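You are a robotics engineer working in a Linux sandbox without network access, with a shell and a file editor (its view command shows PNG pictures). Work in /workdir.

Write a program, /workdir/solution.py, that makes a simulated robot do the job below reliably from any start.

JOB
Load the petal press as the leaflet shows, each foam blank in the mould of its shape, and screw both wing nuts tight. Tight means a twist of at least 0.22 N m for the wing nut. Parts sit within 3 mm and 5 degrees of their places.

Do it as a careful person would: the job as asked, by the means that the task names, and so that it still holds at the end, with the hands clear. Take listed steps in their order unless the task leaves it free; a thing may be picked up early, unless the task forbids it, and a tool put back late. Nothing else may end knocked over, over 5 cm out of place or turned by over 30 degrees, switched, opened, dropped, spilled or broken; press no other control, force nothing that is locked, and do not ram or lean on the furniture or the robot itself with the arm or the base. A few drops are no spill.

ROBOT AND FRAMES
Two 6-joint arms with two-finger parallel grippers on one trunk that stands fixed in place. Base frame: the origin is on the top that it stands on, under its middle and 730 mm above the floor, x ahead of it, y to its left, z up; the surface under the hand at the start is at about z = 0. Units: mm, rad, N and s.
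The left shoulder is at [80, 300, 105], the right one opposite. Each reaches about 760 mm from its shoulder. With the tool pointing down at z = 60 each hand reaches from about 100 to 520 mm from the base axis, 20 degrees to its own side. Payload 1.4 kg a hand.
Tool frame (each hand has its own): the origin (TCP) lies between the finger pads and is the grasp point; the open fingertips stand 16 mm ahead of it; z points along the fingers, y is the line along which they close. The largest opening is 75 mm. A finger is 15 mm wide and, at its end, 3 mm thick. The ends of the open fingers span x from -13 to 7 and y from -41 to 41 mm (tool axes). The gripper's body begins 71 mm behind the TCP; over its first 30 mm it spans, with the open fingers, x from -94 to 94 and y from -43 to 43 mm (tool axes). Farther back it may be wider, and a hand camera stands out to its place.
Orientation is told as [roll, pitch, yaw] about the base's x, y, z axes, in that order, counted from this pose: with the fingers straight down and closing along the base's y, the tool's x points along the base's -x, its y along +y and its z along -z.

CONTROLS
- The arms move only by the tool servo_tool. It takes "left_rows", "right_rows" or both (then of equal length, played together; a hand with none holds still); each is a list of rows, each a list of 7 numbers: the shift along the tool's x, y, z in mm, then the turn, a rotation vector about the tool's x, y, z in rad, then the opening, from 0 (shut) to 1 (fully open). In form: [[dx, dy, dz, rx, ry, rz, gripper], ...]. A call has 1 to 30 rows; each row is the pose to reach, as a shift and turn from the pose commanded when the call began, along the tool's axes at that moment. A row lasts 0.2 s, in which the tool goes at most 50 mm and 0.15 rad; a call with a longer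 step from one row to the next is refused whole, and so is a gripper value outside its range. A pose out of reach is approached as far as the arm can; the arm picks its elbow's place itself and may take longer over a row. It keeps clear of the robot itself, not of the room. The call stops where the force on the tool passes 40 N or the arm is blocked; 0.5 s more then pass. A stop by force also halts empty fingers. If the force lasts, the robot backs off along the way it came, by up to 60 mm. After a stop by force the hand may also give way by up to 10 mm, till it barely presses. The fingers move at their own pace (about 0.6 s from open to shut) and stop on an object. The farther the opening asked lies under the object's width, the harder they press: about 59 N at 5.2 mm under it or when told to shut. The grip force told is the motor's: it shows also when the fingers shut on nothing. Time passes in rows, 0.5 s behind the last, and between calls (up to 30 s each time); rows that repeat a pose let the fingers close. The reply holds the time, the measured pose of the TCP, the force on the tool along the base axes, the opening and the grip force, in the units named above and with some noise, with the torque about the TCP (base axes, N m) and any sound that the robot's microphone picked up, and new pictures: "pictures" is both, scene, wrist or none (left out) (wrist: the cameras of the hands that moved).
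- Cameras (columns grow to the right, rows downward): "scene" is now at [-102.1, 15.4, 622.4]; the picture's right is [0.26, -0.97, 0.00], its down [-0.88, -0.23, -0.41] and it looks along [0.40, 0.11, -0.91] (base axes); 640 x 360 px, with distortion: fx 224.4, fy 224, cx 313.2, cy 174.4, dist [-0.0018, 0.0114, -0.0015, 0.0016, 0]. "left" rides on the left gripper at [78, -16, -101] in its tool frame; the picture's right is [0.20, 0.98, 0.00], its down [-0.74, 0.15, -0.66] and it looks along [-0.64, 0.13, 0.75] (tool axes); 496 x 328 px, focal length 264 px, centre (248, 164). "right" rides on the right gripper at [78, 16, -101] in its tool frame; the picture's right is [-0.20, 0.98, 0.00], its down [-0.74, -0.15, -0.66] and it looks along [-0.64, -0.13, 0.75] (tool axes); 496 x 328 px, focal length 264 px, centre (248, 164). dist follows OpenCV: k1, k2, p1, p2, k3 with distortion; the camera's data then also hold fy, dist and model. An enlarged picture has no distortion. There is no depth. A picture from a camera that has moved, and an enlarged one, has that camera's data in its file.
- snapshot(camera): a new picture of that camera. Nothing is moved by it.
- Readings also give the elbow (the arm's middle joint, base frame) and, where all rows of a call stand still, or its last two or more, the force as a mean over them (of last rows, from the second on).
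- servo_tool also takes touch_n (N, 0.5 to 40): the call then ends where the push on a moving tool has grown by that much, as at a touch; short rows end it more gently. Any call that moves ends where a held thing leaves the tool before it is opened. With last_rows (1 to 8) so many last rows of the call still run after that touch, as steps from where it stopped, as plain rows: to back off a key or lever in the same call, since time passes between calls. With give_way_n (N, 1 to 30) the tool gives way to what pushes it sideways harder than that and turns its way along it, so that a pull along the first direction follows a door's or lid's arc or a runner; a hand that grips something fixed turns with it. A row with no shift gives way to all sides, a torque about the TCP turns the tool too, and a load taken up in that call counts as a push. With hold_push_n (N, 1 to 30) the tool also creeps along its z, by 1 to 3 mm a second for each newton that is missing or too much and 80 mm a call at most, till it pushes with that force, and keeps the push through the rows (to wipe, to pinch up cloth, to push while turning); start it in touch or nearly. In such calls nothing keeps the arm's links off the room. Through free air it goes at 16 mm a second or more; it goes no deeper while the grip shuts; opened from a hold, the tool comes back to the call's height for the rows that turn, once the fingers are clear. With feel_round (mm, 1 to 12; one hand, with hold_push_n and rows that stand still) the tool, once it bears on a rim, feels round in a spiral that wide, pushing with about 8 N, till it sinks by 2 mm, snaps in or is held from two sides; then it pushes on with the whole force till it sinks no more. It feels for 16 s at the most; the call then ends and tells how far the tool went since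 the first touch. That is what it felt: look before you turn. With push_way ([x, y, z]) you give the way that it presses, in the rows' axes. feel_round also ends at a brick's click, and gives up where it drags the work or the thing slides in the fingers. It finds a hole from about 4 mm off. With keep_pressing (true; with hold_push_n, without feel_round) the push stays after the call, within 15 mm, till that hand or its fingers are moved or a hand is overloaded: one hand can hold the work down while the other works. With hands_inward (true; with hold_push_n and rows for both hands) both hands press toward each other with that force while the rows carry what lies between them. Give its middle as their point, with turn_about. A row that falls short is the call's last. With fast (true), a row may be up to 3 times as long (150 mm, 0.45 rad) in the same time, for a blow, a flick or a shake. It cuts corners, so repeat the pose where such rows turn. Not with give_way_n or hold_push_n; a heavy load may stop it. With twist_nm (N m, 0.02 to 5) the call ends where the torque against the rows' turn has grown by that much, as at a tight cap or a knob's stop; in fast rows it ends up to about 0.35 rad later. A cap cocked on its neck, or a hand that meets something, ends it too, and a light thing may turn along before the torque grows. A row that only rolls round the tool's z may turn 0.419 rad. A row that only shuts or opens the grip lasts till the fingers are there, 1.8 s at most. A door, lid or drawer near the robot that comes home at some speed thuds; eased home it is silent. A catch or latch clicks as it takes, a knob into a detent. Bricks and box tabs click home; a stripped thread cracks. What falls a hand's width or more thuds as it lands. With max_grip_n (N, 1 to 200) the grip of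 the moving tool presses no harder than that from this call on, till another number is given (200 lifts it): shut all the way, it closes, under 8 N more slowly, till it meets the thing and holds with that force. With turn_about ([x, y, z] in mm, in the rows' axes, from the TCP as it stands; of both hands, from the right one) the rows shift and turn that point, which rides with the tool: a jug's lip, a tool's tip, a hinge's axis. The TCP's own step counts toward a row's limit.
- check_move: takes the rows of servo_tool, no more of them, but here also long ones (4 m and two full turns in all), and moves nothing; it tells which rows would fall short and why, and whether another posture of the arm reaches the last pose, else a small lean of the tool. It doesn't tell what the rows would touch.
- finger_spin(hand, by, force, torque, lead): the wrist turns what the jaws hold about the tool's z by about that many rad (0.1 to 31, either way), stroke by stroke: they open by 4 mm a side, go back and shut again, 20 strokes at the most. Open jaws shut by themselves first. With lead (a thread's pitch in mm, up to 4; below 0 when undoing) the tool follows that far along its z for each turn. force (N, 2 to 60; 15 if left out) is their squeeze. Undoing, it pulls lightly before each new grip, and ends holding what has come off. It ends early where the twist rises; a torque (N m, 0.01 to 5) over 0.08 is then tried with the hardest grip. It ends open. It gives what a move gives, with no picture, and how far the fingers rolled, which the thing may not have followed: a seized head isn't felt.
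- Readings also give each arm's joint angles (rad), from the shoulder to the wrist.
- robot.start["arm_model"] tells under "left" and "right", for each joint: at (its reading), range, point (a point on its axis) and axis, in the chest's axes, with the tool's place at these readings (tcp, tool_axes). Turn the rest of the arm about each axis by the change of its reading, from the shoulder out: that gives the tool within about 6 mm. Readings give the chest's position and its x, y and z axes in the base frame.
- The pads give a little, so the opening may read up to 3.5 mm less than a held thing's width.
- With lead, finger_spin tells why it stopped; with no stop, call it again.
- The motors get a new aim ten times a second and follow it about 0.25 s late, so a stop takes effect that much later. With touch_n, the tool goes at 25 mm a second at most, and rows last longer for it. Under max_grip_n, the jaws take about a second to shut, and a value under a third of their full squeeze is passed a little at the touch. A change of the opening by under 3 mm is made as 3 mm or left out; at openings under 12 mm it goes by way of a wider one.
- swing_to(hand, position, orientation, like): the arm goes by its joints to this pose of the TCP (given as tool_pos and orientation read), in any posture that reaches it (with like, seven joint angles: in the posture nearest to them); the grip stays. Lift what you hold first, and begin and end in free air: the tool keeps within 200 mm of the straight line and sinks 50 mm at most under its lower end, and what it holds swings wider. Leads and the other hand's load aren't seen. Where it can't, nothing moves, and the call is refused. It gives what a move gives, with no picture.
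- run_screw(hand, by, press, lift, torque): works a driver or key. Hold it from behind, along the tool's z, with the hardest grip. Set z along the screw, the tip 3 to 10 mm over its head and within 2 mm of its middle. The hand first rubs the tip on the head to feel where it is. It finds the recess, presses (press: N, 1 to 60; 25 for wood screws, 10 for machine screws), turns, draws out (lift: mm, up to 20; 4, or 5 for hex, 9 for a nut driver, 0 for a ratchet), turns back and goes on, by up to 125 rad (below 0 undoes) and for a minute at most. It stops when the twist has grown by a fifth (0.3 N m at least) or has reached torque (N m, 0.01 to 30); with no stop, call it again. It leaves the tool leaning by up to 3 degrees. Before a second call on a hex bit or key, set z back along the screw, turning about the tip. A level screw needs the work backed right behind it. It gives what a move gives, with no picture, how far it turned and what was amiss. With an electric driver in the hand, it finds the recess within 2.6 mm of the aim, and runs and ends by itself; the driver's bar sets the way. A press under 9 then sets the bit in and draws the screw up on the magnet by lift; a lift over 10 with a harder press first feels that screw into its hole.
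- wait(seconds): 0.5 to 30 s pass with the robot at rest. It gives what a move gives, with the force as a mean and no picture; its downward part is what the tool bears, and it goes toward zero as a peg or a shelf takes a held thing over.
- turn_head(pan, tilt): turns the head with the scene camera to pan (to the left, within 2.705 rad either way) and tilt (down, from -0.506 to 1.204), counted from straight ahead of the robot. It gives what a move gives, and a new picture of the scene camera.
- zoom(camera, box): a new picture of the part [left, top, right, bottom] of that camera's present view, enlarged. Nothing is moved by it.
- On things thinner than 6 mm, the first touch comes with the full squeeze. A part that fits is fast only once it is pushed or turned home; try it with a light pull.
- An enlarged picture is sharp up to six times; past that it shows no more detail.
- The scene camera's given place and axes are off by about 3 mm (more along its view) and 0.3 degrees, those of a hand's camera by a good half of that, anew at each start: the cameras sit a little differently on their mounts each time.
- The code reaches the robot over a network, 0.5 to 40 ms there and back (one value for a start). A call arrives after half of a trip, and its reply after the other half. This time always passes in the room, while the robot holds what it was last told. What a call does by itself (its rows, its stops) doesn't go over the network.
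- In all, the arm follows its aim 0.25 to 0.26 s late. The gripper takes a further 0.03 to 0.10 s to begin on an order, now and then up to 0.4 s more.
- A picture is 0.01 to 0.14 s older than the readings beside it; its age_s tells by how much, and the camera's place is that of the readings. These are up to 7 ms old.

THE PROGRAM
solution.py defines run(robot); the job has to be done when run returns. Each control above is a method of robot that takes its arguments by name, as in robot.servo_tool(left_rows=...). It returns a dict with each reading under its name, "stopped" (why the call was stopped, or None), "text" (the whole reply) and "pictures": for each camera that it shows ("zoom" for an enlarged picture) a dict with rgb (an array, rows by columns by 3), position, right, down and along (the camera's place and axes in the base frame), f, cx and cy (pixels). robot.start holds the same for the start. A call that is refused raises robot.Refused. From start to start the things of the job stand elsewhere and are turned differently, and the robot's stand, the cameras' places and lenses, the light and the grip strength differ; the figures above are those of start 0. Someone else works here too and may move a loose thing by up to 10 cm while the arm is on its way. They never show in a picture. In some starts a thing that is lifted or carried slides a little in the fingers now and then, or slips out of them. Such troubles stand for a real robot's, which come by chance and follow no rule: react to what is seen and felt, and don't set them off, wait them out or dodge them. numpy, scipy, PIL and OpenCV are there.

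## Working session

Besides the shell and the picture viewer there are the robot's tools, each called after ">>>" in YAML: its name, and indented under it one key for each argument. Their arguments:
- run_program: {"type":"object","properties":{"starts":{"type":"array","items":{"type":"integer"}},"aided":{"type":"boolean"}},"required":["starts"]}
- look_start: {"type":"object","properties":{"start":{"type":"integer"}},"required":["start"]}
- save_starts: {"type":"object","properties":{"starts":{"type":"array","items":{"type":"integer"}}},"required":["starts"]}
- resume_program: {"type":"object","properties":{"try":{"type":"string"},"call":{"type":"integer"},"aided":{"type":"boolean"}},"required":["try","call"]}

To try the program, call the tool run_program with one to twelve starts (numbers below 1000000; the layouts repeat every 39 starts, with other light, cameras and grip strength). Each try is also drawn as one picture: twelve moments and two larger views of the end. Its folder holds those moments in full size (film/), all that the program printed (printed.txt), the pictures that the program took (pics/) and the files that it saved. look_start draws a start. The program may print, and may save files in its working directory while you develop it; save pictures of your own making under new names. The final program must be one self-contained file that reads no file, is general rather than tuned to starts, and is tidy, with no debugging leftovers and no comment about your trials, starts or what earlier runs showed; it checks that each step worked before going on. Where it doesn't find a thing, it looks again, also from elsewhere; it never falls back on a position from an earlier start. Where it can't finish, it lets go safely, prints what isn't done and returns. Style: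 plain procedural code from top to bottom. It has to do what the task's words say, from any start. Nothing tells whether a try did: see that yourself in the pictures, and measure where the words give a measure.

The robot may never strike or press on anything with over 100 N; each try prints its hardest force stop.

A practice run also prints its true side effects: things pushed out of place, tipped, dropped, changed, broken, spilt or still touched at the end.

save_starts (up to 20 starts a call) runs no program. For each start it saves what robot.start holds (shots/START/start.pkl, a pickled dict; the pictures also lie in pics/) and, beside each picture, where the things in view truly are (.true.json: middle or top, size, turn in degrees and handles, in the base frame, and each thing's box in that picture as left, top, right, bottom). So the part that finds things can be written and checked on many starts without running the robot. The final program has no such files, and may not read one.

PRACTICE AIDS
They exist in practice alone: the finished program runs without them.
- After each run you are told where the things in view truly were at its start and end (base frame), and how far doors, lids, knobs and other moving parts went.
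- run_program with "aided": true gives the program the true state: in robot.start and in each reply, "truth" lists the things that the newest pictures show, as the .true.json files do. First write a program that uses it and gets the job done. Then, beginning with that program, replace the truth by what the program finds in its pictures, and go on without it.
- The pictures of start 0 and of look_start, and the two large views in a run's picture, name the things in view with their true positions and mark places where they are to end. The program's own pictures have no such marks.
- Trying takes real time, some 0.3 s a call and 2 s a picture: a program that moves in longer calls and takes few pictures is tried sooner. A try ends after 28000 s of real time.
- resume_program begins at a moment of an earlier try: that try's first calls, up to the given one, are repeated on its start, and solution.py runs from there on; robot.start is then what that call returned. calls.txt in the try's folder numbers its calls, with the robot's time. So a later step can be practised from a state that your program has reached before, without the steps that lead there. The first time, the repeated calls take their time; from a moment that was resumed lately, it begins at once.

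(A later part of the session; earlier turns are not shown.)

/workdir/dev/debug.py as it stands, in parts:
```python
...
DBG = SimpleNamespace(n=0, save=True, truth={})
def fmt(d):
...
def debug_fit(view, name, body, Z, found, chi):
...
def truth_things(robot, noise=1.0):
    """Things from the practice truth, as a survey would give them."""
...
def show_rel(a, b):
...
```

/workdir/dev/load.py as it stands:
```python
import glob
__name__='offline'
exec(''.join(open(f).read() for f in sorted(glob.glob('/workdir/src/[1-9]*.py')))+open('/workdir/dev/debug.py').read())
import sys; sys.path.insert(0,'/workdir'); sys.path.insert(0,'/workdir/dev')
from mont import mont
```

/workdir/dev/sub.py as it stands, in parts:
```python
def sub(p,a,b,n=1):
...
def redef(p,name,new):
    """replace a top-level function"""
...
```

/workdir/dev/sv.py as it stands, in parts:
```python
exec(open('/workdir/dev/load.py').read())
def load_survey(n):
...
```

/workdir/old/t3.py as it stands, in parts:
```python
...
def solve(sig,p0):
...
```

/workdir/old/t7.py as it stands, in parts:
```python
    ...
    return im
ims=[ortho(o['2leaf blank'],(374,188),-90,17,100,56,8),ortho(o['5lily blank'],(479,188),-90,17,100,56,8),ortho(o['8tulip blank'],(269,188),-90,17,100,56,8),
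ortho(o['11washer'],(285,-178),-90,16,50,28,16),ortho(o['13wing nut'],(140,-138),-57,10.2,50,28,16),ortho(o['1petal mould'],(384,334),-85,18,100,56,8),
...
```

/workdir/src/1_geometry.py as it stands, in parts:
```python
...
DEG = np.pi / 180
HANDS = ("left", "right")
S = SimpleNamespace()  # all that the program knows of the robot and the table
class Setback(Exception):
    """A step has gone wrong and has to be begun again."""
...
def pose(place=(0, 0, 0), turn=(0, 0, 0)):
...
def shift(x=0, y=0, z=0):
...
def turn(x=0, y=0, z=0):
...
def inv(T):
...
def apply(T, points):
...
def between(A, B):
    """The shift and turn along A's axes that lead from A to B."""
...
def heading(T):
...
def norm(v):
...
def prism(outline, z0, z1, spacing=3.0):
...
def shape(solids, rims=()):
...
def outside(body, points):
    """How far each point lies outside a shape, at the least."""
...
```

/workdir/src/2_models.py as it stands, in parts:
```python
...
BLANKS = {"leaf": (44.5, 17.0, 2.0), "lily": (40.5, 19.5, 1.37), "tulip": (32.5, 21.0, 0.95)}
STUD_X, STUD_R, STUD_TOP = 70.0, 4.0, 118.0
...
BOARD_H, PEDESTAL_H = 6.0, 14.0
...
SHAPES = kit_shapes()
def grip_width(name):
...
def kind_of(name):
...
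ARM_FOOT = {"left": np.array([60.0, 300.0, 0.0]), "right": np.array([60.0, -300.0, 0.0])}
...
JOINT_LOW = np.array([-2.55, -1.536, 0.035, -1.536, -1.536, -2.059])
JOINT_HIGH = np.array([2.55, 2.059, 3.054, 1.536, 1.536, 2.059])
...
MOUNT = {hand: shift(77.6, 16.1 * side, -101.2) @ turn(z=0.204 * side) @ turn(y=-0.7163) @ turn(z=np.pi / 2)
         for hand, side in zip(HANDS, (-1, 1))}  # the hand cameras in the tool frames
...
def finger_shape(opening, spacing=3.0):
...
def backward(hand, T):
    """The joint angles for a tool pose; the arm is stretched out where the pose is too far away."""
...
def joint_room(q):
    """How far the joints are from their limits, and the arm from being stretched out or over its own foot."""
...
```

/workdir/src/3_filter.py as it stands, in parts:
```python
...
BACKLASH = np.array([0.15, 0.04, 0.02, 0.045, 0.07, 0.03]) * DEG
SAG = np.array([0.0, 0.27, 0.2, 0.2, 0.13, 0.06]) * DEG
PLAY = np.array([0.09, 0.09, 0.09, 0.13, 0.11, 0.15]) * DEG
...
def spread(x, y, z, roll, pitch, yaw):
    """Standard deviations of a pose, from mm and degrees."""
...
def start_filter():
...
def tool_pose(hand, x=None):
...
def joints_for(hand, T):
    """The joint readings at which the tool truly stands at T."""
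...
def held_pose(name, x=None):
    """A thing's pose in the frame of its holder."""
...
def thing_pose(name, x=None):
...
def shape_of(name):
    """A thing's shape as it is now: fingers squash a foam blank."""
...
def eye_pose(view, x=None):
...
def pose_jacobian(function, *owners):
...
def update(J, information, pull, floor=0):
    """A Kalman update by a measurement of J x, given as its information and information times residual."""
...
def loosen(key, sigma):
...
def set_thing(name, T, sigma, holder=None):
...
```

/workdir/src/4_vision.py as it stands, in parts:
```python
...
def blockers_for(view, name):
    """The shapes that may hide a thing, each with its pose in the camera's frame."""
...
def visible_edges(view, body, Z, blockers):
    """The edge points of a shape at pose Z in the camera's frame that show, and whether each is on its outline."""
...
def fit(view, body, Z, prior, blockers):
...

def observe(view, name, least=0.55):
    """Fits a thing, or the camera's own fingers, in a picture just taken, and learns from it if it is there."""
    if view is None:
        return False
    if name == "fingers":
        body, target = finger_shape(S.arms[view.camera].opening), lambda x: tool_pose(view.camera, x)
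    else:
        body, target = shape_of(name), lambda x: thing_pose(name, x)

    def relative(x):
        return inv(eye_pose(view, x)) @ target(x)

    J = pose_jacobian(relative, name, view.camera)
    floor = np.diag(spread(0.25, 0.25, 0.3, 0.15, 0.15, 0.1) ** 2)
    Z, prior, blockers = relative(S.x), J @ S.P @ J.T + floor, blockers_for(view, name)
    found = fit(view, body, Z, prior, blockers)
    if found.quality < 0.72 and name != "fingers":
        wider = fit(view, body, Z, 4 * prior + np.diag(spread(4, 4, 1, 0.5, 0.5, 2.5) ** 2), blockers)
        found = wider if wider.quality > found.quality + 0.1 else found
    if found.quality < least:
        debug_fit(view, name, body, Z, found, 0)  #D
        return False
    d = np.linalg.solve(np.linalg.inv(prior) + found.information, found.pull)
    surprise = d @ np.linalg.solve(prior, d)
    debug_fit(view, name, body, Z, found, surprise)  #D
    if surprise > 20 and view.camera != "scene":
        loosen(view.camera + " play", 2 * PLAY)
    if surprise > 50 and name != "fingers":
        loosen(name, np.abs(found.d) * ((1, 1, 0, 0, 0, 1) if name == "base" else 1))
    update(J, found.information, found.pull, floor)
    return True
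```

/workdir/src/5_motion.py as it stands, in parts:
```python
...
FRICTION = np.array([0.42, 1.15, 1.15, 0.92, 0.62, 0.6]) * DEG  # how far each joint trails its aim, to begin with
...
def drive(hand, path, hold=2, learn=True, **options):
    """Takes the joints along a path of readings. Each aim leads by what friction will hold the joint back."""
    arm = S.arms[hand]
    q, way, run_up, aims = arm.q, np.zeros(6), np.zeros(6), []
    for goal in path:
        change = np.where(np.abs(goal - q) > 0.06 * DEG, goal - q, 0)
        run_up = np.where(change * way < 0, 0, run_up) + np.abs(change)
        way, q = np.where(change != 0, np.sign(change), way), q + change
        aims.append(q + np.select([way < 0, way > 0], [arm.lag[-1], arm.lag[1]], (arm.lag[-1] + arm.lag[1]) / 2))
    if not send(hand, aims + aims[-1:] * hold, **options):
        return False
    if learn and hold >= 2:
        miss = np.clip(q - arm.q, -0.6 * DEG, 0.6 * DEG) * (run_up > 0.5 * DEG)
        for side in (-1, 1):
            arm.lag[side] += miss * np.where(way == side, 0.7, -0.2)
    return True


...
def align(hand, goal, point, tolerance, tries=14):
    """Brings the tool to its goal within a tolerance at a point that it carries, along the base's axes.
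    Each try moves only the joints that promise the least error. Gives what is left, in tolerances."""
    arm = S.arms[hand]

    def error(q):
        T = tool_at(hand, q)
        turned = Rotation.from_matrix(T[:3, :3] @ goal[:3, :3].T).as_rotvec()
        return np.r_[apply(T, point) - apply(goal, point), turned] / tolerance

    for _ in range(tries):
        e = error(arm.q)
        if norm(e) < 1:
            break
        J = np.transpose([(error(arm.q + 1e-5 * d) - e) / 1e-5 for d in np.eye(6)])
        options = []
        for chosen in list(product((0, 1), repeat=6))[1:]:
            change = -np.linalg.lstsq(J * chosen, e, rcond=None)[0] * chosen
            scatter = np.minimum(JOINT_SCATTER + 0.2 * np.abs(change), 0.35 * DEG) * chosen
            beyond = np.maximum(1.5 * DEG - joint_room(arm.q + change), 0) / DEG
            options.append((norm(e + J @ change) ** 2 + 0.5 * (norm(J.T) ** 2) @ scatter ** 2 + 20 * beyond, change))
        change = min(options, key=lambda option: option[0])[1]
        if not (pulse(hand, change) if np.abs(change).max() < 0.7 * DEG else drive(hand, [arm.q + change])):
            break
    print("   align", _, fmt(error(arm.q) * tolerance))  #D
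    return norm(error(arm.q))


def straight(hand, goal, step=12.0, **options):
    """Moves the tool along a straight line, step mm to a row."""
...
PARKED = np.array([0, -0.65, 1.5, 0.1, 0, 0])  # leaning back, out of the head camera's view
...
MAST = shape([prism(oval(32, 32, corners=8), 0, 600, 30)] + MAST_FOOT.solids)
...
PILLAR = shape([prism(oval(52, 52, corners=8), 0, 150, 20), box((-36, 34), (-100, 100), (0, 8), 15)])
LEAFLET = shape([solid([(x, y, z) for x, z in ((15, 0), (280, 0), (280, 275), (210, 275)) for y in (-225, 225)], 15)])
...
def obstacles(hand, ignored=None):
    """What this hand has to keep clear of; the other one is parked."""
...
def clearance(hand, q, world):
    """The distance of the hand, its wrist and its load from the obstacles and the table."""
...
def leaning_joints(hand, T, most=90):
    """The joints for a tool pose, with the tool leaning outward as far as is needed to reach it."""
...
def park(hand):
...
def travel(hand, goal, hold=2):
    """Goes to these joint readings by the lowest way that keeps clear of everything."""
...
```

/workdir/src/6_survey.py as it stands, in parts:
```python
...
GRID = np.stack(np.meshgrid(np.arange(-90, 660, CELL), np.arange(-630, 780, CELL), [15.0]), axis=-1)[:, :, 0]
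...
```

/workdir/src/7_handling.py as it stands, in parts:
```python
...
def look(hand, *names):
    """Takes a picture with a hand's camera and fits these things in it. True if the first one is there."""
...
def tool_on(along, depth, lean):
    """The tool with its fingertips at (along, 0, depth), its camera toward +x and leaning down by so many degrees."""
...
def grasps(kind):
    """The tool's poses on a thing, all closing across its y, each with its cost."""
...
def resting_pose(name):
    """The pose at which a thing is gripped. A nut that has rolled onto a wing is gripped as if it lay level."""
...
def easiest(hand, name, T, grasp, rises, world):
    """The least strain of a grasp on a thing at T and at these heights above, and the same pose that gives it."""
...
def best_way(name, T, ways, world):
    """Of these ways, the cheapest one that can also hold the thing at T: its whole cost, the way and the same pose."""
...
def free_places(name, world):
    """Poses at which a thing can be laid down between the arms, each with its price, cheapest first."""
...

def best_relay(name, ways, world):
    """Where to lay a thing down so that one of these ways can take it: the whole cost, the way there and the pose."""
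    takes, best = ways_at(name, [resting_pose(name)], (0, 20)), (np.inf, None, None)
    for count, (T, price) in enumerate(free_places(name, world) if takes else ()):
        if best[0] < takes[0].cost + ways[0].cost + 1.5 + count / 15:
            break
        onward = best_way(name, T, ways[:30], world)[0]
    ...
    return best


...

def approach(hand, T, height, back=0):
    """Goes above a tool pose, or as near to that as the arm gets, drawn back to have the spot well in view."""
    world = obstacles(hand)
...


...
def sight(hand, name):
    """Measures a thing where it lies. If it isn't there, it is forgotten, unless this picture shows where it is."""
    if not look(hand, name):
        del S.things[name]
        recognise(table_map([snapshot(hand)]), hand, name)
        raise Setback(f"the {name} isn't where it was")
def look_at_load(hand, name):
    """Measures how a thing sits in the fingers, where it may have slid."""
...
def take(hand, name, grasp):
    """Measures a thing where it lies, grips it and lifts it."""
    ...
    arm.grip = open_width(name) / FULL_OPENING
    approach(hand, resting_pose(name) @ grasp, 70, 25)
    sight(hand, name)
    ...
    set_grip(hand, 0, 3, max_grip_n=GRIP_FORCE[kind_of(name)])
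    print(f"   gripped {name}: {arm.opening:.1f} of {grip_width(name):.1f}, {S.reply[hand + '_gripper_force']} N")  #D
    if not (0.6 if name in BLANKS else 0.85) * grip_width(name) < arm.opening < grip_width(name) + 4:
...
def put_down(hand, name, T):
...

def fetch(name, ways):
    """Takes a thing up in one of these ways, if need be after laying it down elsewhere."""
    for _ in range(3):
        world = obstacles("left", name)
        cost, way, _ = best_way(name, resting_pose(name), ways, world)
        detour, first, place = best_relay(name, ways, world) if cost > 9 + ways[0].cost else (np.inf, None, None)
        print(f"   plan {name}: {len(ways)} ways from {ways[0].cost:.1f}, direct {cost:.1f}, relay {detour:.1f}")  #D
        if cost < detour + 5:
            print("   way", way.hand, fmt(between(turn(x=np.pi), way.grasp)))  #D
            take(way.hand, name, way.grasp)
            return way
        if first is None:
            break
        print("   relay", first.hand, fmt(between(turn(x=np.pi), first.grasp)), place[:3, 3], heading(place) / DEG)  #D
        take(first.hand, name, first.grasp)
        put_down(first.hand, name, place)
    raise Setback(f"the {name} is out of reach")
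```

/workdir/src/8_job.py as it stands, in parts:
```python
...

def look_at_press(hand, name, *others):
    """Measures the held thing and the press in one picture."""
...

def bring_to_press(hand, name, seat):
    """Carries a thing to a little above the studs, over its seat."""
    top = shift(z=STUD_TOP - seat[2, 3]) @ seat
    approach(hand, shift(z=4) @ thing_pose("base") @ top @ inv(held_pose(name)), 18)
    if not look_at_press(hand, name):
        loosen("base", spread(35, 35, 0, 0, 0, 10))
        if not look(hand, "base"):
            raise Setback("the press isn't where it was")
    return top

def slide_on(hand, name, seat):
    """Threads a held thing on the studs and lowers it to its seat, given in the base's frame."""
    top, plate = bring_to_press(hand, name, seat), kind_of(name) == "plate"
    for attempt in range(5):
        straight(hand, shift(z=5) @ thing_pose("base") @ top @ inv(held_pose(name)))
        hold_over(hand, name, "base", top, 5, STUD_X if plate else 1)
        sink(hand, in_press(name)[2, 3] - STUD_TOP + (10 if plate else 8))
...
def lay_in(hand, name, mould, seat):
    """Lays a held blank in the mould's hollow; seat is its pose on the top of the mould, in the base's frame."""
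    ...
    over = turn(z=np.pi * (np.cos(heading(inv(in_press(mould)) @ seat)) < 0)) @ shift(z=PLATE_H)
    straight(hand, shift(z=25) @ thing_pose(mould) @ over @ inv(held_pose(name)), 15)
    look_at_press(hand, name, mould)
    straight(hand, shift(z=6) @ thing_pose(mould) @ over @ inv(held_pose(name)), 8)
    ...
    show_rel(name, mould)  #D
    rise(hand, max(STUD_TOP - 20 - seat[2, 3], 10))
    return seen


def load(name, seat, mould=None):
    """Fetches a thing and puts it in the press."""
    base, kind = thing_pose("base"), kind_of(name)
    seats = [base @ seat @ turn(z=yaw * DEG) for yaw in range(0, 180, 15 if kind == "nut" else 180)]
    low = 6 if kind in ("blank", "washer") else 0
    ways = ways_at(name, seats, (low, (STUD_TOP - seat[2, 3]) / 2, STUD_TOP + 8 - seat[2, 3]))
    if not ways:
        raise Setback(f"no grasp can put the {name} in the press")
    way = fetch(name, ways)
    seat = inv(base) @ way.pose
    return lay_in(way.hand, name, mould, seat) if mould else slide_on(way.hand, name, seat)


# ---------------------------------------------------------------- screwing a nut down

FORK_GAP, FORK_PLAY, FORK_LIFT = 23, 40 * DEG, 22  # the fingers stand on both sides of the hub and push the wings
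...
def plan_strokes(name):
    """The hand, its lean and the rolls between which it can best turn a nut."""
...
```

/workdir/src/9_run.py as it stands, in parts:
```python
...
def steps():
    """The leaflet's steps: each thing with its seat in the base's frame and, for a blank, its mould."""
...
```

View /workdir/pics/a.png

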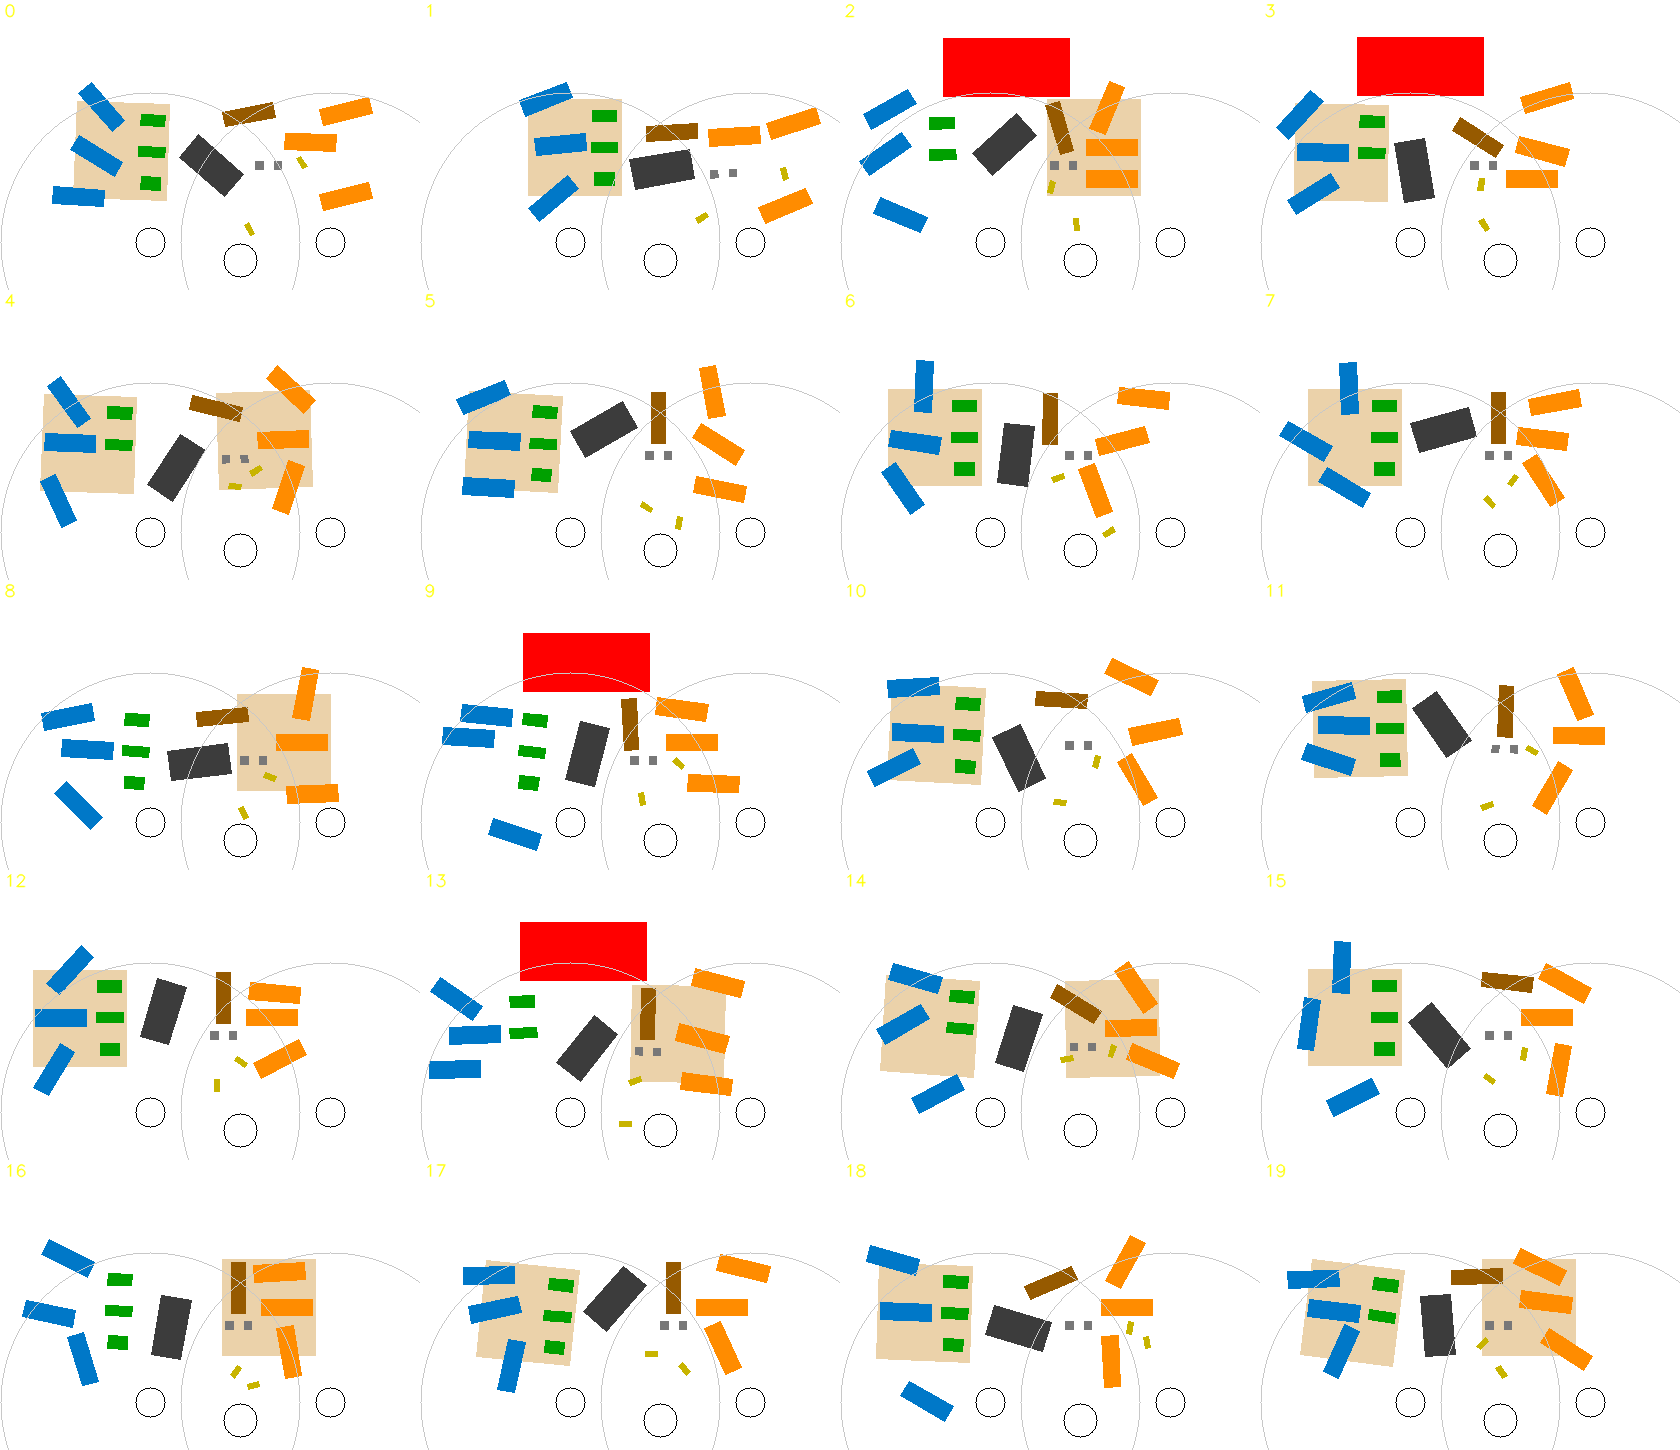

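```bash
cd /workdir && python3 - <<'E'
import sys; sys.path.insert(0,'dev')
from sub import *
# lag
sub('src/5_motion.py','''            arm.lag[side] += miss * np.where(way == side, 0.7, -0.2)
''','''            lag = arm.lag[side] + miss * np.where(way == side, 0.7, -0.2)
            arm.lag[side] = np.clip(lag, side * FRICTION - 0.9 * DEG, side * FRICTION + 0.9 * DEG)
''')
sub('src/5_motion.py','''        miss = np.clip(q - arm.q, -0.6 * DEG, 0.6 * DEG) * (run_up > 0.5 * DEG)
''','''        free = (aims[-1] > JOINT_LOW) & (aims[-1] < JOINT_HIGH) & (run_up > 0.5 * DEG)
        miss = np.clip(q - arm.q, -0.6 * DEG, 0.6 * DEG) * free
''')
sub('src/5_motion.py','''        if not (pulse(hand, change) if np.abs(change).max() < 0.7 * DEG else drive(hand, [arm.q + change])):
            break
''','''        before = arm.q  #D
        if not (pulse(hand, change) if np.abs(change).max() < 0.7 * DEG else drive(hand, [arm.q + change])):
            break
        print("     try", fmt(e * tolerance), change / DEG, (arm.q - before) / DEG, arm.boost / DEG)  #D
''')
# observe
redef('src/4_vision.py','observe','''
def observe(view, name, least=0.55):
    """Fits a thing, or the camera's own fingers, in a picture just taken, and learns from it.
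    True if it is there, False if it isn't, None if too little of it would show."""
    if view is None:
        return None
    if name == "fingers":
        body, target = finger_shape(S.arms[view.camera].opening), lambda x: tool_pose(view.camera, x)
    else:
        body, target = shape_of(name), lambda x: thing_pose(name, x)

    def relative(x):
        return inv(eye_pose(view, x)) @ target(x)

    J = pose_jacobian(relative, name, view.camera)
    floor = np.diag(spread(0.25, 0.25, 0.3, 0.15, 0.15, 0.1) ** 2)
    Z, prior, blockers = relative(S.x), J @ S.P @ J.T + floor, blockers_for(view, name)
    shown = len(visible_edges(view, body, Z, blockers)[0])
    well_shown = shown > min(0.2 * len(body.edges), 110)
    if shown < 25:
        print(f"   fit {view.camera} {name}: only {shown}")  #D
        return None
    found = fit(view, body, Z, prior, blockers)
    if found.quality < 0.72 and well_shown and name != "fingers":
        wider = fit(view, body, Z, 4 * prior + np.diag(spread(4, 4, 1, 0.5, 0.5, 2.5) ** 2), blockers)
        found = wider if wider.quality > found.quality + 0.1 else found
    if found.quality < least:
        debug_fit(view, name, body, Z, found, 0)  #D
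        return False if well_shown else None
    d = np.linalg.solve(np.linalg.inv(prior) + found.information, found.pull)
    surprise = d @ np.linalg.solve(prior, d)
    debug_fit(view, name, body, Z, found, surprise)  #D
    if surprise > 20 and not well_shown:
        return None
    if surprise > 20 and view.camera != "scene":
        loosen(view.camera + " play", 2 * PLAY)
    if surprise > 50 and name != "fingers":
        loosen(name, np.abs(found.d) * ((1, 1, 0, 0, 0, 1) if name == "base" else 1))
    update(J, found.information, found.pull, floor)
    return True
''') if False else None
s=open('src/4_vision.py').read()
i=s.index('def observe(')
s=s[:i]+'''def observe(view, name, least=0.55):
    """Fits a thing, or the camera's own fingers, in a picture just taken, and learns from it.
    True if it is there, False if it isn't, None if too little of it would show."""
    if view is None:
        return None
    if name == "fingers":
        body, target = finger_shape(S.arms[view.camera].opening), lambda x: tool_pose(view.camera, x)
    else:
        body, target = shape_of(name), lambda x: thing_pose(name, x)

    def relative(x):
        return inv(eye_pose(view, x)) @ target(x)

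    J = pose_jacobian(relative, name, view.camera)
    floor = np.diag(spread(0.25, 0.25, 0.3, 0.15, 0.15, 0.1) ** 2)
    Z, prior, blockers = relative(S.x), J @ S.P @ J.T + floor, blockers_for(view, name)
    shown = len(visible_edges(view, body, Z, blockers)[0])
    well_shown = shown > min(0.2 * len(body.edges), 110)
    if shown < 25:
        print(f"   fit {view.camera} {name}: only {shown}")  #D
        return None
    found = fit(view, body, Z, prior, blockers)
    if found.quality < 0.72 and well_shown and name != "fingers":
        wider = fit(view, body, Z, 4 * prior + np.diag(spread(4, 4, 1, 0.5, 0.5, 2.5) ** 2), blockers)
        found = wider if wider.quality > found.quality + 0.1 else found
    if found.quality < least:
        debug_fit(view, name, body, Z, found, 0)  #D
        return False if well_shown else None
    d = np.linalg.solve(np.linalg.inv(prior) + found.information, found.pull)
    surprise = d @ np.linalg.solve(prior, d)
    debug_fit(view, name, body, Z, found, surprise)  #D
    if surprise > 20 and not well_shown:
        return None
    if surprise > 20 and view.camera != "scene":
        loosen(view.camera + " play", 2 * PLAY)
    if surprise > 50 and name != "fingers":
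        loosen(name, np.abs(found.d) * ((1, 1, 0, 0, 0, 1) if name == "base" else 1))
    update(J, found.information, found.pull, floor)
    return True


'''
open('src/4_vision.py','w').write(s)

# ways with a present grasp
redef('src/7_handling.py','ways_at','''
def ways_at(name, poses, rises, as_held=False):
    """The hands and grasps that can hold a thing at one of these poses, cheapest first."""
    found = []
    for hand in [S.things[name].holder] if as_held else HANDS:
        world = obstacles(hand, name)
        for grasp, cost in [(inv(held_pose(name)), 0)] if as_held else grasps(kind_of(name)):
            effort, same = min((easiest(hand, name, T, grasp, rises, world) for T in poses), key=lambda option: option[0])
            found.append(SimpleNamespace(hand=hand, grasp=grasp, pose=same, cost=cost + effort))
    return sorted([way for way in found if np.isfinite(way.cost)], key=lambda way: way.cost)
''')
redef('src/7_handling.py','best_relay','''
def best_relay(name, takes, ways, world):
    """Where one of the takes can lay a thing down so that one of the ways can take it up:
    the whole cost, that take and the pose."""
    best = (np.inf, None, None)
    for count, (T, price) in enumerate(free_places(name, world) if takes else ()):
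        if best[0] < takes[0].cost + ways[0].cost + 1.5 + count / 15:
            break
        onward = best_way(name, T, ways[:30], world)[0]
        if price + onward + takes[0].cost < best[0]:
            cost, way, same = best_way(name, T, takes[:30], world)
            best = min(best, (price + onward + cost, way, same), key=lambda option: option[0])
    return best
''')
s=open('src/7_handling.py').read()
i=s.index('def fetch(')
s=s[:i]+'''def fetch(name, ways):
    """Takes a thing up in one of these ways, if need be after laying it down elsewhere."""
    for _ in range(3):
        world, holder = obstacles("left", name), S.things[name].holder
        if holder in HANDS:
            cost, way, takes = np.inf, None, [SimpleNamespace(hand=holder, grasp=inv(held_pose(name)), cost=0)]
        else:
            cost, way, _ = best_way(name, resting_pose(name), ways, world)
            takes = ways_at(name, [resting_pose(name)], (0, 20)) if cost > 9 + ways[0].cost else []
        detour, first, place = best_relay(name, takes, ways, world)
        print(f"   plan {name}: {len(ways)} ways from {ways[0].cost:.1f}, direct {cost:.1f}, relay {detour:.1f}")  #D
        if cost < detour + 5:
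            print("   way", way.hand, fmt(between(turn(x=np.pi), way.grasp)))  #D
            take(way.hand, name, way.grasp)
            return way
        if first is None:
            break
        print("   relay", first.hand, fmt(between(turn(x=np.pi), first.grasp)), place[:3, 3], heading(place) / DEG)  #D
        if holder not in HANDS:
            take(first.hand, name, first.grasp)
        put_down(first.hand, name, place)
    raise Setback(f"the {name} is out of reach")


'''
open('src/7_handling.py','w').write(s)
redef('src/7_handling.py','approach','''
def approach(hand, T, height, *asides):
    """Goes above a tool pose, or as near to that as the arm gets, shifted by one of the asides to have it in view."""
    world = obstacles(hand)
    for rise, aside in product((height, 0.6 * height, 0.3 * height), (*asides, (0, 0, 0))):
        q = leaning_joints(hand, shift(z=rise) @ T @ pose(aside), 25)
        if q is not None and clearance(hand, q, world) > 6:
            return travel(hand, q)
    return travel(hand, np.clip(joints_for(hand, shift(z=0.5 * height) @ T), JOINT_LOW, JOINT_HIGH))
''')
sub('src/7_handling.py','approach(hand, resting_pose(name) @ grasp, 70, 25)','approach(hand, resting_pose(name) @ grasp, 70, (25, 0, 0))')
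sub('src/7_handling.py','''    if not look(hand, name):
        del S.things[name]
''','''    if look(hand, name) is False:
        del S.things[name]
''')
# job
redef('src/8_job.py','look_at_press','''
def doubt_between(name, target, reach):
    """How uncertain it is where a thing stands over a target, at this distance from its middle."""
    J = pose_jacobian(lambda x: inv(thing_pose(target, x)) @ thing_pose(name, x), name, target)
    return np.sqrt(np.diag(J @ S.P @ J.T) @ (1, 1, 0, 0, 0, reach ** 2))


def look_at_press(hand, name, *others):
    """Measures the held thing and the press in one picture, and by the head too if the hand sees little."""
    loosen(name, spread(0.3, 0.1, 0.3, 0.2, 0.5, 0.2))
    view = snapshot(hand)
    if not observe(view, name) and not look_at_load(hand, name):
        raise Setback(f"the {name} doesn't show in the fingers")
    seen = [observe(view, each) for each in ("base", *others)]
    if False in seen and True not in seen:
        raise Setback("the press isn't where it was") if not find_press(hand) else Setback("the press has been moved")
    print("   doubt", doubt_between(name, "base", 70)); show_rel(name, "base")  #D
    if kind_of(name) == "plate":
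        view = zoom("scene", apply(thing_pose(name), SHAPES[name].points * (1.1, 1.5, -3)))
        observe(view, name, 0.65)
        observe(view, "base", 0.65)
        print("   doubt", doubt_between(name, "base", 70)); show_rel(name, "base")  #D


def find_press(hand):
    """Looks for the press round where it was, with this hand's camera and then with the head's."""
    loosen("base", spread(30, 30, 0, 0, 0, 5))
    if look(hand, "base"):
        return True
    loosen("base", spread(40, 40, 0, 0, 0, 5))
    for each in HANDS:
        park(each)
    return observe(zoom("scene", apply(thing_pose("base"), SHAPES["base"].points * (2, 3, 1))), "base")
''')
redef('src/8_job.py','bring_to_press','''
def bring_to_press(hand, name, seat):
    """Carries a thing to a little above the studs, beside its seat where it would hide them."""
    top = shift(z=STUD_TOP - seat[2, 3]) @ seat
    aside = np.array([0, -3 * MOUNT[hand][1, 3], 0]) * (kind_of(name) == "plate")
    approach(hand, shift(z=4) @ thing_pose("base") @ top @ inv(held_pose(name)), 18, aside, -1.3 * aside)
    look_at_press(hand, name)
    return top
''')
sub('src/8_job.py','''    for attempt in range(5):
        straight(hand, shift(z=5)''','''    for attempt in range(5):
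        straight(hand, shift(z=10) @ thing_pose("base") @ top @ inv(held_pose(name)), 20, hold=0)
        straight(hand, shift(z=5)''')
sub('src/8_job.py','''    straight(hand, shift(z=25) @ thing_pose(mould) @ over @ inv(held_pose(name)), 15)
''','''    approach(hand, thing_pose(mould) @ over @ inv(held_pose(name)), 30)
''')
sub('src/8_job.py','''    rise(hand, max(STUD_TOP - 20 - seat[2, 3], 10))
''','')
redef('src/8_job.py','load','''
def load(name, seat, mould=None):
    """Fetches a thing and puts it in the press."""
    base, kind = thing_pose("base"), kind_of(name)
    seats = [base @ seat @ turn(z=yaw * DEG) for yaw in range(0, 180, 15 if kind == "nut" else 180)]
    over_studs = STUD_TOP + 8 - seat[2, 3]
    rises = (6, 30) if mould else (6 * (kind == "washer"), over_studs / 2, over_studs)
    held = S.things[name].holder in HANDS and ways_at(name, seats, rises, as_held=True)
    ways = held or ways_at(name, seats, rises)
    if not ways:
        raise Setback(f"no grasp can put the {name} in the press")
    way = held[0] if held else fetch(name, ways)
    seat = inv(base) @ way.pose
    return lay_in(way.hand, name, mould, seat) if mould else slide_on(way.hand, name, seat)
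''')
E
cat > dev/mock.py <<'E'
"""Kinematic mock: python3 dev/mock.py 0,1,2 [seed]  -- runs the planner on known layouts."""
import sys, json, time as _t
ARGS = sys.argv[1:]
exec(open('/workdir/dev/load.py').read())
import builtins
LINES = []
def print(*a): LINES.append(' '.join(str(x) for x in a))
FRICTION[:] = 0; BACKLASH[:] = 0; SAG[:] = 0

def layout(n):
    L = {}
    for f in glob.glob(f'/workdir/shots/{n}/pics/*.true.json'):
        for t in json.load(open(f))['things']: L[(t['name'], tuple(t['centre']))] = t
    L = list(L.values())
    get = lambda name: [t for t in L if t['name'] == name]
    leaf, lily = get('leaf blank')[0], get('lily blank')[0]
    if not get('tulip blank'):
        L.append(dict(leaf, name='tulip blank', centre=list(2 * np.array(leaf['centre']) - lily['centre'])))
    boards = get('parts board')
    if not any(b['centre'][1] > 250 for b in boards):
        boards.append(dict(centre=list(apply(pose(leaf['centre'], (0, 0, leaf['yaw'] * DEG)), (-100, 0, 0))), yaw=leaf['yaw']))
    if not any(b['centre'][1] < 250 for b in boards):
        w = np.mean([t['centre'] for t in get('washer')], axis=0)
        boards.append(dict(centre=list(w + (60, -99, 0)), yaw=-90))
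    return L, boards

def setup(n, seed=None):
    L, boards = layout(n)
    S.arms = {h: SimpleNamespace(q=PARKED.copy(), aim=PARKED.copy(), grip=1.0, opening=75.0, lag={-1: np.zeros(6), 1: np.zeros(6)}, boost=np.zeros(6), slack=np.zeros(6)) for h in HANDS}
    S.pedestals = {}; S.fixtures = [(MAST, pose())] + [(PILLAR, pose(f)) for f in ARM_FOOT.values()]
    start_filter(); DBG.all_truth = L; truth_things(None)
    for name, t in DBG.named.items():
        if name.startswith('nut'):
            S.things[name].anchor = pose(t['centre'], (0, 0, t['yaw'] * DEG)) @ shift(z=-0.5) @ turn(x=np.pi / 2) @ shift(z=-11) @ turn(z=np.pi / 2)
    if seed is not None:
        rng = np.random.default_rng(seed * 100 + n)
        for h in HANDS: S.x[S.slot[h + ' zeros']] = rng.normal(size=6) * np.array([0.5, 0.5, 0.5, 3, 1.5, 2]) * DEG; S.x[S.slot[h + ' foot']] = rng.normal(size=3) * (8, 4, 3)
    S.fixtures.append((LEAFLET, pose((526, thing_pose('base')[1, 3] - 20, 0))))
    S.ground = np.zeros(GRID.shape[:2])
    for b in boards:
        p = apply(inv(pose(b['centre'], (0, 0, b['yaw'] * DEG))), GRID)
        S.ground[(np.abs(p[..., 0]) < 155) & (np.abs(p[..., 1]) < 160)] = 6
    S.ground[norm(GRID[..., :2]) < 62] = np.nan
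    for f in ARM_FOOT.values(): S.ground[(np.abs(GRID[..., 0] - f[0]) < 45) & (np.abs(GRID[..., 1] - f[1]) < 105)] = np.nan
    for name in S.things:
        near = outside(SHAPES[name], apply(inv(thing_pose(name)), GRID.reshape(-1, 3))) < 6
        S.ground[near.reshape(S.ground.shape)] = np.nan
        if kind_of(name) in ("blank", "washer"):
            S.pedestals[name] = (shape([prism(0.6 * SHAPES[name].solids[0].corners[:, :2], -PEDESTAL_H, 0, 6)]), thing_pose(name))
    S.reply = {h + '_gripper_force': 0 for h in HANDS}

def send(hand, aims, **o):
    arm = S.arms[hand]
    if (np.array(aims) < JOINT_LOW - 0.003).any() or (np.array(aims) > JOINT_HIGH + 0.003).any(): print('   LIMIT', hand, sys._getframe(3).f_code.co_name, np.array(aims)[-1] / DEG)
    arm.q = arm.aim = np.clip(aims[-1], JOINT_LOW, JOINT_HIGH)
    arm.opening = arm.grip * 75 if arm.grip else grip_width(CUR[0]) * (0.8 if CUR[0] in BLANKS else 1)
    return True
def pulse(hand, change): return send(hand, [S.arms[hand].q + change])
def observe(*a, **k): return True
def snapshot(*a): return None
def zoom(*a): return None
def screw(name): plan_strokes(name); return True
CUR = [None]
def mock_run(n, seed=None):
    setup(n, seed); LINES.clear(); out = []
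    for name, seat, mould in steps():
        CUR[0] = name; t0 = _t.process_time(); first = len(LINES); note = ''
        try:
            load(name, seat, mould)
            if kind_of(name) == 'nut': screw(name)
        except Setback as e:
            note = ' FAIL ' + str(e); set_thing(name, seat, spread(1, 1, 1, 1, 1, 1), 'base')
        ls = LINES[first:]
        plans = [l.split('ways from')[1].replace(' direct', '').replace(' relay', '') for l in ls if l.startswith('   plan')]
        cost = max([min(float(v) for v in p.split(',')[1:]) for p in plans] or [0])
        margins = [float(l.split('margin=')[1].split()[0]) for l in ls if 'margin=' in l]
        bad = [l.strip() for l in ls if 'LIMIT' in l]
        dt = _t.process_time() - t0
        if note or cost > 14 or min(margins or [0]) < -6 or bad or dt > 25 or VERBOSE:
            out.append(f"  {name}:{';'.join(plans)} m={min(margins or [0]):.0f} {dt:.0f}s {bad[:1] or ''}{note}")
    return out
VERBOSE = 'v' in ARGS
if ARGS and ARGS[0][0].isdigit():
    for n in map(int, ARGS[0].split(',')):
        out = mock_run(n, int(ARGS[1]) if len(ARGS) > 1 and ARGS[1].isdigit() else None)
        builtins.print(f'layout {n}' + '\n'.join([''] + out), flush=True)
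        if 'log' in ARGS: builtins.print('\n'.join(LINES))
E
./build.sh dev/r0.py; export OMP_NUM_THREADS=1; time python3 dev/mock.py 3 v
```

```text
1827 solution.py
layout 3
  blue mould: 7.1, 7.2, inf m=3 0s 
  leaf: 8.2, 18.2, 9.2; 8.2, 9.4, inf m=-9 1s 
  blue cover: 2.7, inf, inf m=0 0s  FAIL the blue cover is out of reach
  orange mould: 2.7, inf, inf m=0 0s  FAIL the orange mould is out of reach
  lily: 5.3, 5.3, inf m=-0 0s 
  orange cover: 2.7, 4.5, inf m=3 1s 
  teal mould: 2.7, 2.7, inf m=0 1s 
  tulip: 5.3, 5.3, inf m=1 0s 
  teal cover: 2.7, 2.8, inf m=0 1s 
  bar: 7.1, 7.2, inf m=2 1s 
  washer 1: 5.7, 5.7, inf m=3 1s 
  washer 2: 5.9, 5.9, inf m=3 1s 
  nut 1: 0.4, 0.8, inf m=2 2s 
  nut 2: 0.4, 3.8, inf m=1 2s 
real	0m10.820s
user	0m10.576s
sys	0m0.204s
```

```bash
cd /workdir && export OMP_NUM_THREADS=1; (python3 dev/mock.py 0,1,2,3,4,5,6,7,8,9 > /tmp/m1.txt 2>&1 & python3 dev/mock.py 10,11,12,13,14,15,16,17,18,19 > /tmp/m2.txt 2>&1; wait); cat /tmp/m1.txt /tmp/m2.txt | cut -c1-170
```

```text
layout 0
  nut 1: 0.4, 6.3, inf m=-25 2s 
layout 1
  leaf: 8.2, 8.2, inf m=-9 0s 
  nut 1: 0.4, 0.9, inf m=-13 2s 
layout 2
  leaf: 8.2, 8.3, inf m=-9 1s 
  orange mould: 3.1, inf, inf m=0 0s  FAIL the orange mould is out of reach
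layout 3
  leaf: 8.2, 18.2, 9.2; 8.2, 9.4, inf m=-9 1s 
  blue cover: 2.7, inf, inf m=0 0s  FAIL the blue cover is out of reach
  orange mould: 2.7, inf, inf m=0 0s  FAIL the orange mould is out of reach
layout 4
  leaf: 8.2, 8.2, inf m=-9 1s 
  blue cover: 2.7, inf, 3.7; 2.7, 2.9, inf m=-11 2s 
layout 5
  leaf: 8.2, 9.9, inf m=-9 0s 
  orange mould: 3.3, inf, inf m=0 0s  FAIL the orange mould is out of reach
  nut 2: 0.4, 0.9, inf m=-13 2s 
layout 6
  leaf: 8.2, 8.2, inf m=-9 0s 
  nut 2: 0.4, 0.6, inf m=-58 2s 
layout 7
layout 8
  leaf: 8.2, 8.2, inf m=-9 1s 
  teal cover: 2.6, 4.4, inf m=-7 1s 
  nut 1: 0.4, inf, 4.3; 0.4, 1.1, inf m=-11 3s 
layout 9
  leaf: 8.2, 8.2, inf m=-9 0s 
layout 10
  nut 1: 0.4, 3.2, inf m=-28 3s 
layout 11
layout 12
  leaf: 8.2, 8.2, inf m=-9 1s 
  orange mould: 3.3, inf, inf m=0 0s  FAIL the orange mould is out of reach
layout 13
  leaf: 8.2, 8.2, inf m=-9 1s 
  nut 1: 0.4, 0.7, inf m=-28 3s 
  nut 2: 0.4, 8.1, inf m=-13 2s 
layout 14
  leaf: 8.2, 8.2, inf m=-9 0s 
layout 15
layout 16
  leaf: 8.2, 8.2, inf m=-9 0s 
layout 17
  leaf: 8.2, 8.4, inf m=-9 0s 
  washer 1: 16.3, 16.3, inf m=-0 1s 
  nut 2: 0.4, 0.8, inf m=-14 2s 
layout 18
  blue cover: 2.6, inf, 3.5; 2.6, 2.7, inf m=-11 2s 
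  orange mould: 2.6, 13.4, 5.1; 2.6, 2.7, inf m=-35 2s 
layout 19
  leaf: 8.2, 8.2, inf m=-9 0s 
  blue cover: 2.6, inf, 3.5; 2.6, 2.7, inf m=-7 2s 
  nut 2: 0.4, 0.8, inf m=-16 2s 
```

```bash
cd /workdir && cat > /tmp/a.py <<'E'
import sys; sys.argv=['x']
exec(open('/workdir/dev/mock.py').read())
P=builtins.print
for n in range(20):
    setup(n)
    for name in S.things:
        if kind_of(name)=='plate':
            T=thing_pose(name); v=min((T[:2,3]-f[:2] for f in ARM_FOOT.values()),key=norm)
            a=((heading(T)-np.arctan2(v[1],v[0]))/DEG+90)%180-90
            if norm(v)>465: P(n,name,round(norm(v)),round(a),DBG.named[name]['centre'][2],DBG.named[name]['tilt'],end=' | ')
P()
def reach(a,fam):
    for r in range(700,400,-4):
        for s in (0,np.pi):
            T=pose((60+r,300,6),(0,0,a*DEG+s))
            if any(min(joint_room(backward('left',shift(z=h)@T@g)) for h in (0,20))>2*DEG for g in fam): return r
base=[(x,l) for x in (-70,-35,0,35,70) for l in (0,12,-12,24,-24,35)]
for label,ys,sides in (('plain',(0,),(0,)),('yaw20',(0,20,-20),(0,)),('side8',(0,),(0,8,-8)),('both',(0,20,-20),(0,8,-8))):
    fam=[shift(x)@turn(z=y*DEG)@turn(x=sd*DEG)@tool_on(0,3,l) for x,l in base for y in ys for sd in sides]
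    P(label,[reach(a,fam) for a in (90,80,70,60,45,30)])
E
python3 /tmp/a.py
```

```text
0 bar 502 69 12.0 4 | 0 orange mould 478 21 12.0 0 | 1 orange mould 483 -79 12.0 6 | 2 orange mould 554 83 12.0 0 | 2 blue cover 493 -47 12.0 0 | 3 orange mould 561 -84 12.0 0 | 3 blue cover 502 -90 11.0 6 | 4 bar 466 -75 13.0 4 | 4 orange mould 509 4 12.0 0 | 4 blue cover 493 32 12.0 4 | 5 bar 481 38 13.0 0 | 5 orange mould 533 79 12.0 0 | 5 blue cover 483 -4 12.0 0 | 6 orange mould 532 -27 11.0 4 | 7 bar 481 38 13.0 0 | 7 orange mould 521 -21 12.0 4 | 10 bar 471 -63 13.0 4 | 10 orange mould 515 63 12.0 0 | 10 blue cover 501 49 11.0 5 | 11 orange mould 494 73 12.0 0 | 12 orange mould 542 -71 12.0 0 | 13 orange mould 533 10 12.0 0 | 14 orange mould 509 45 12.0 0 | 15 bar 513 51 13.0 0 | 15 orange mould 532 -27 12.0 4 | 16 bar 481 38 13.0 0 | 16 orange mould 551 33 11.0 5 | 17 orange mould 501 58 12.0 0 | 18 orange mould 572 40 11.0 6 | 18 blue cover 490 -47 12.0 0 | 19 bar 473 -60 12.0 3 | 19 orange mould 520 54 12.0 0 | 19 blue cover 480 45 12.0 0 | 
plain [500, 512, 536, 576, 612, 648]
yaw20 [548, 564, 588, 600, 640, 664]
side8 [532, 544, 572, 612, 640, 668]
both [580, 592, 620, 632, 660, 672]
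```

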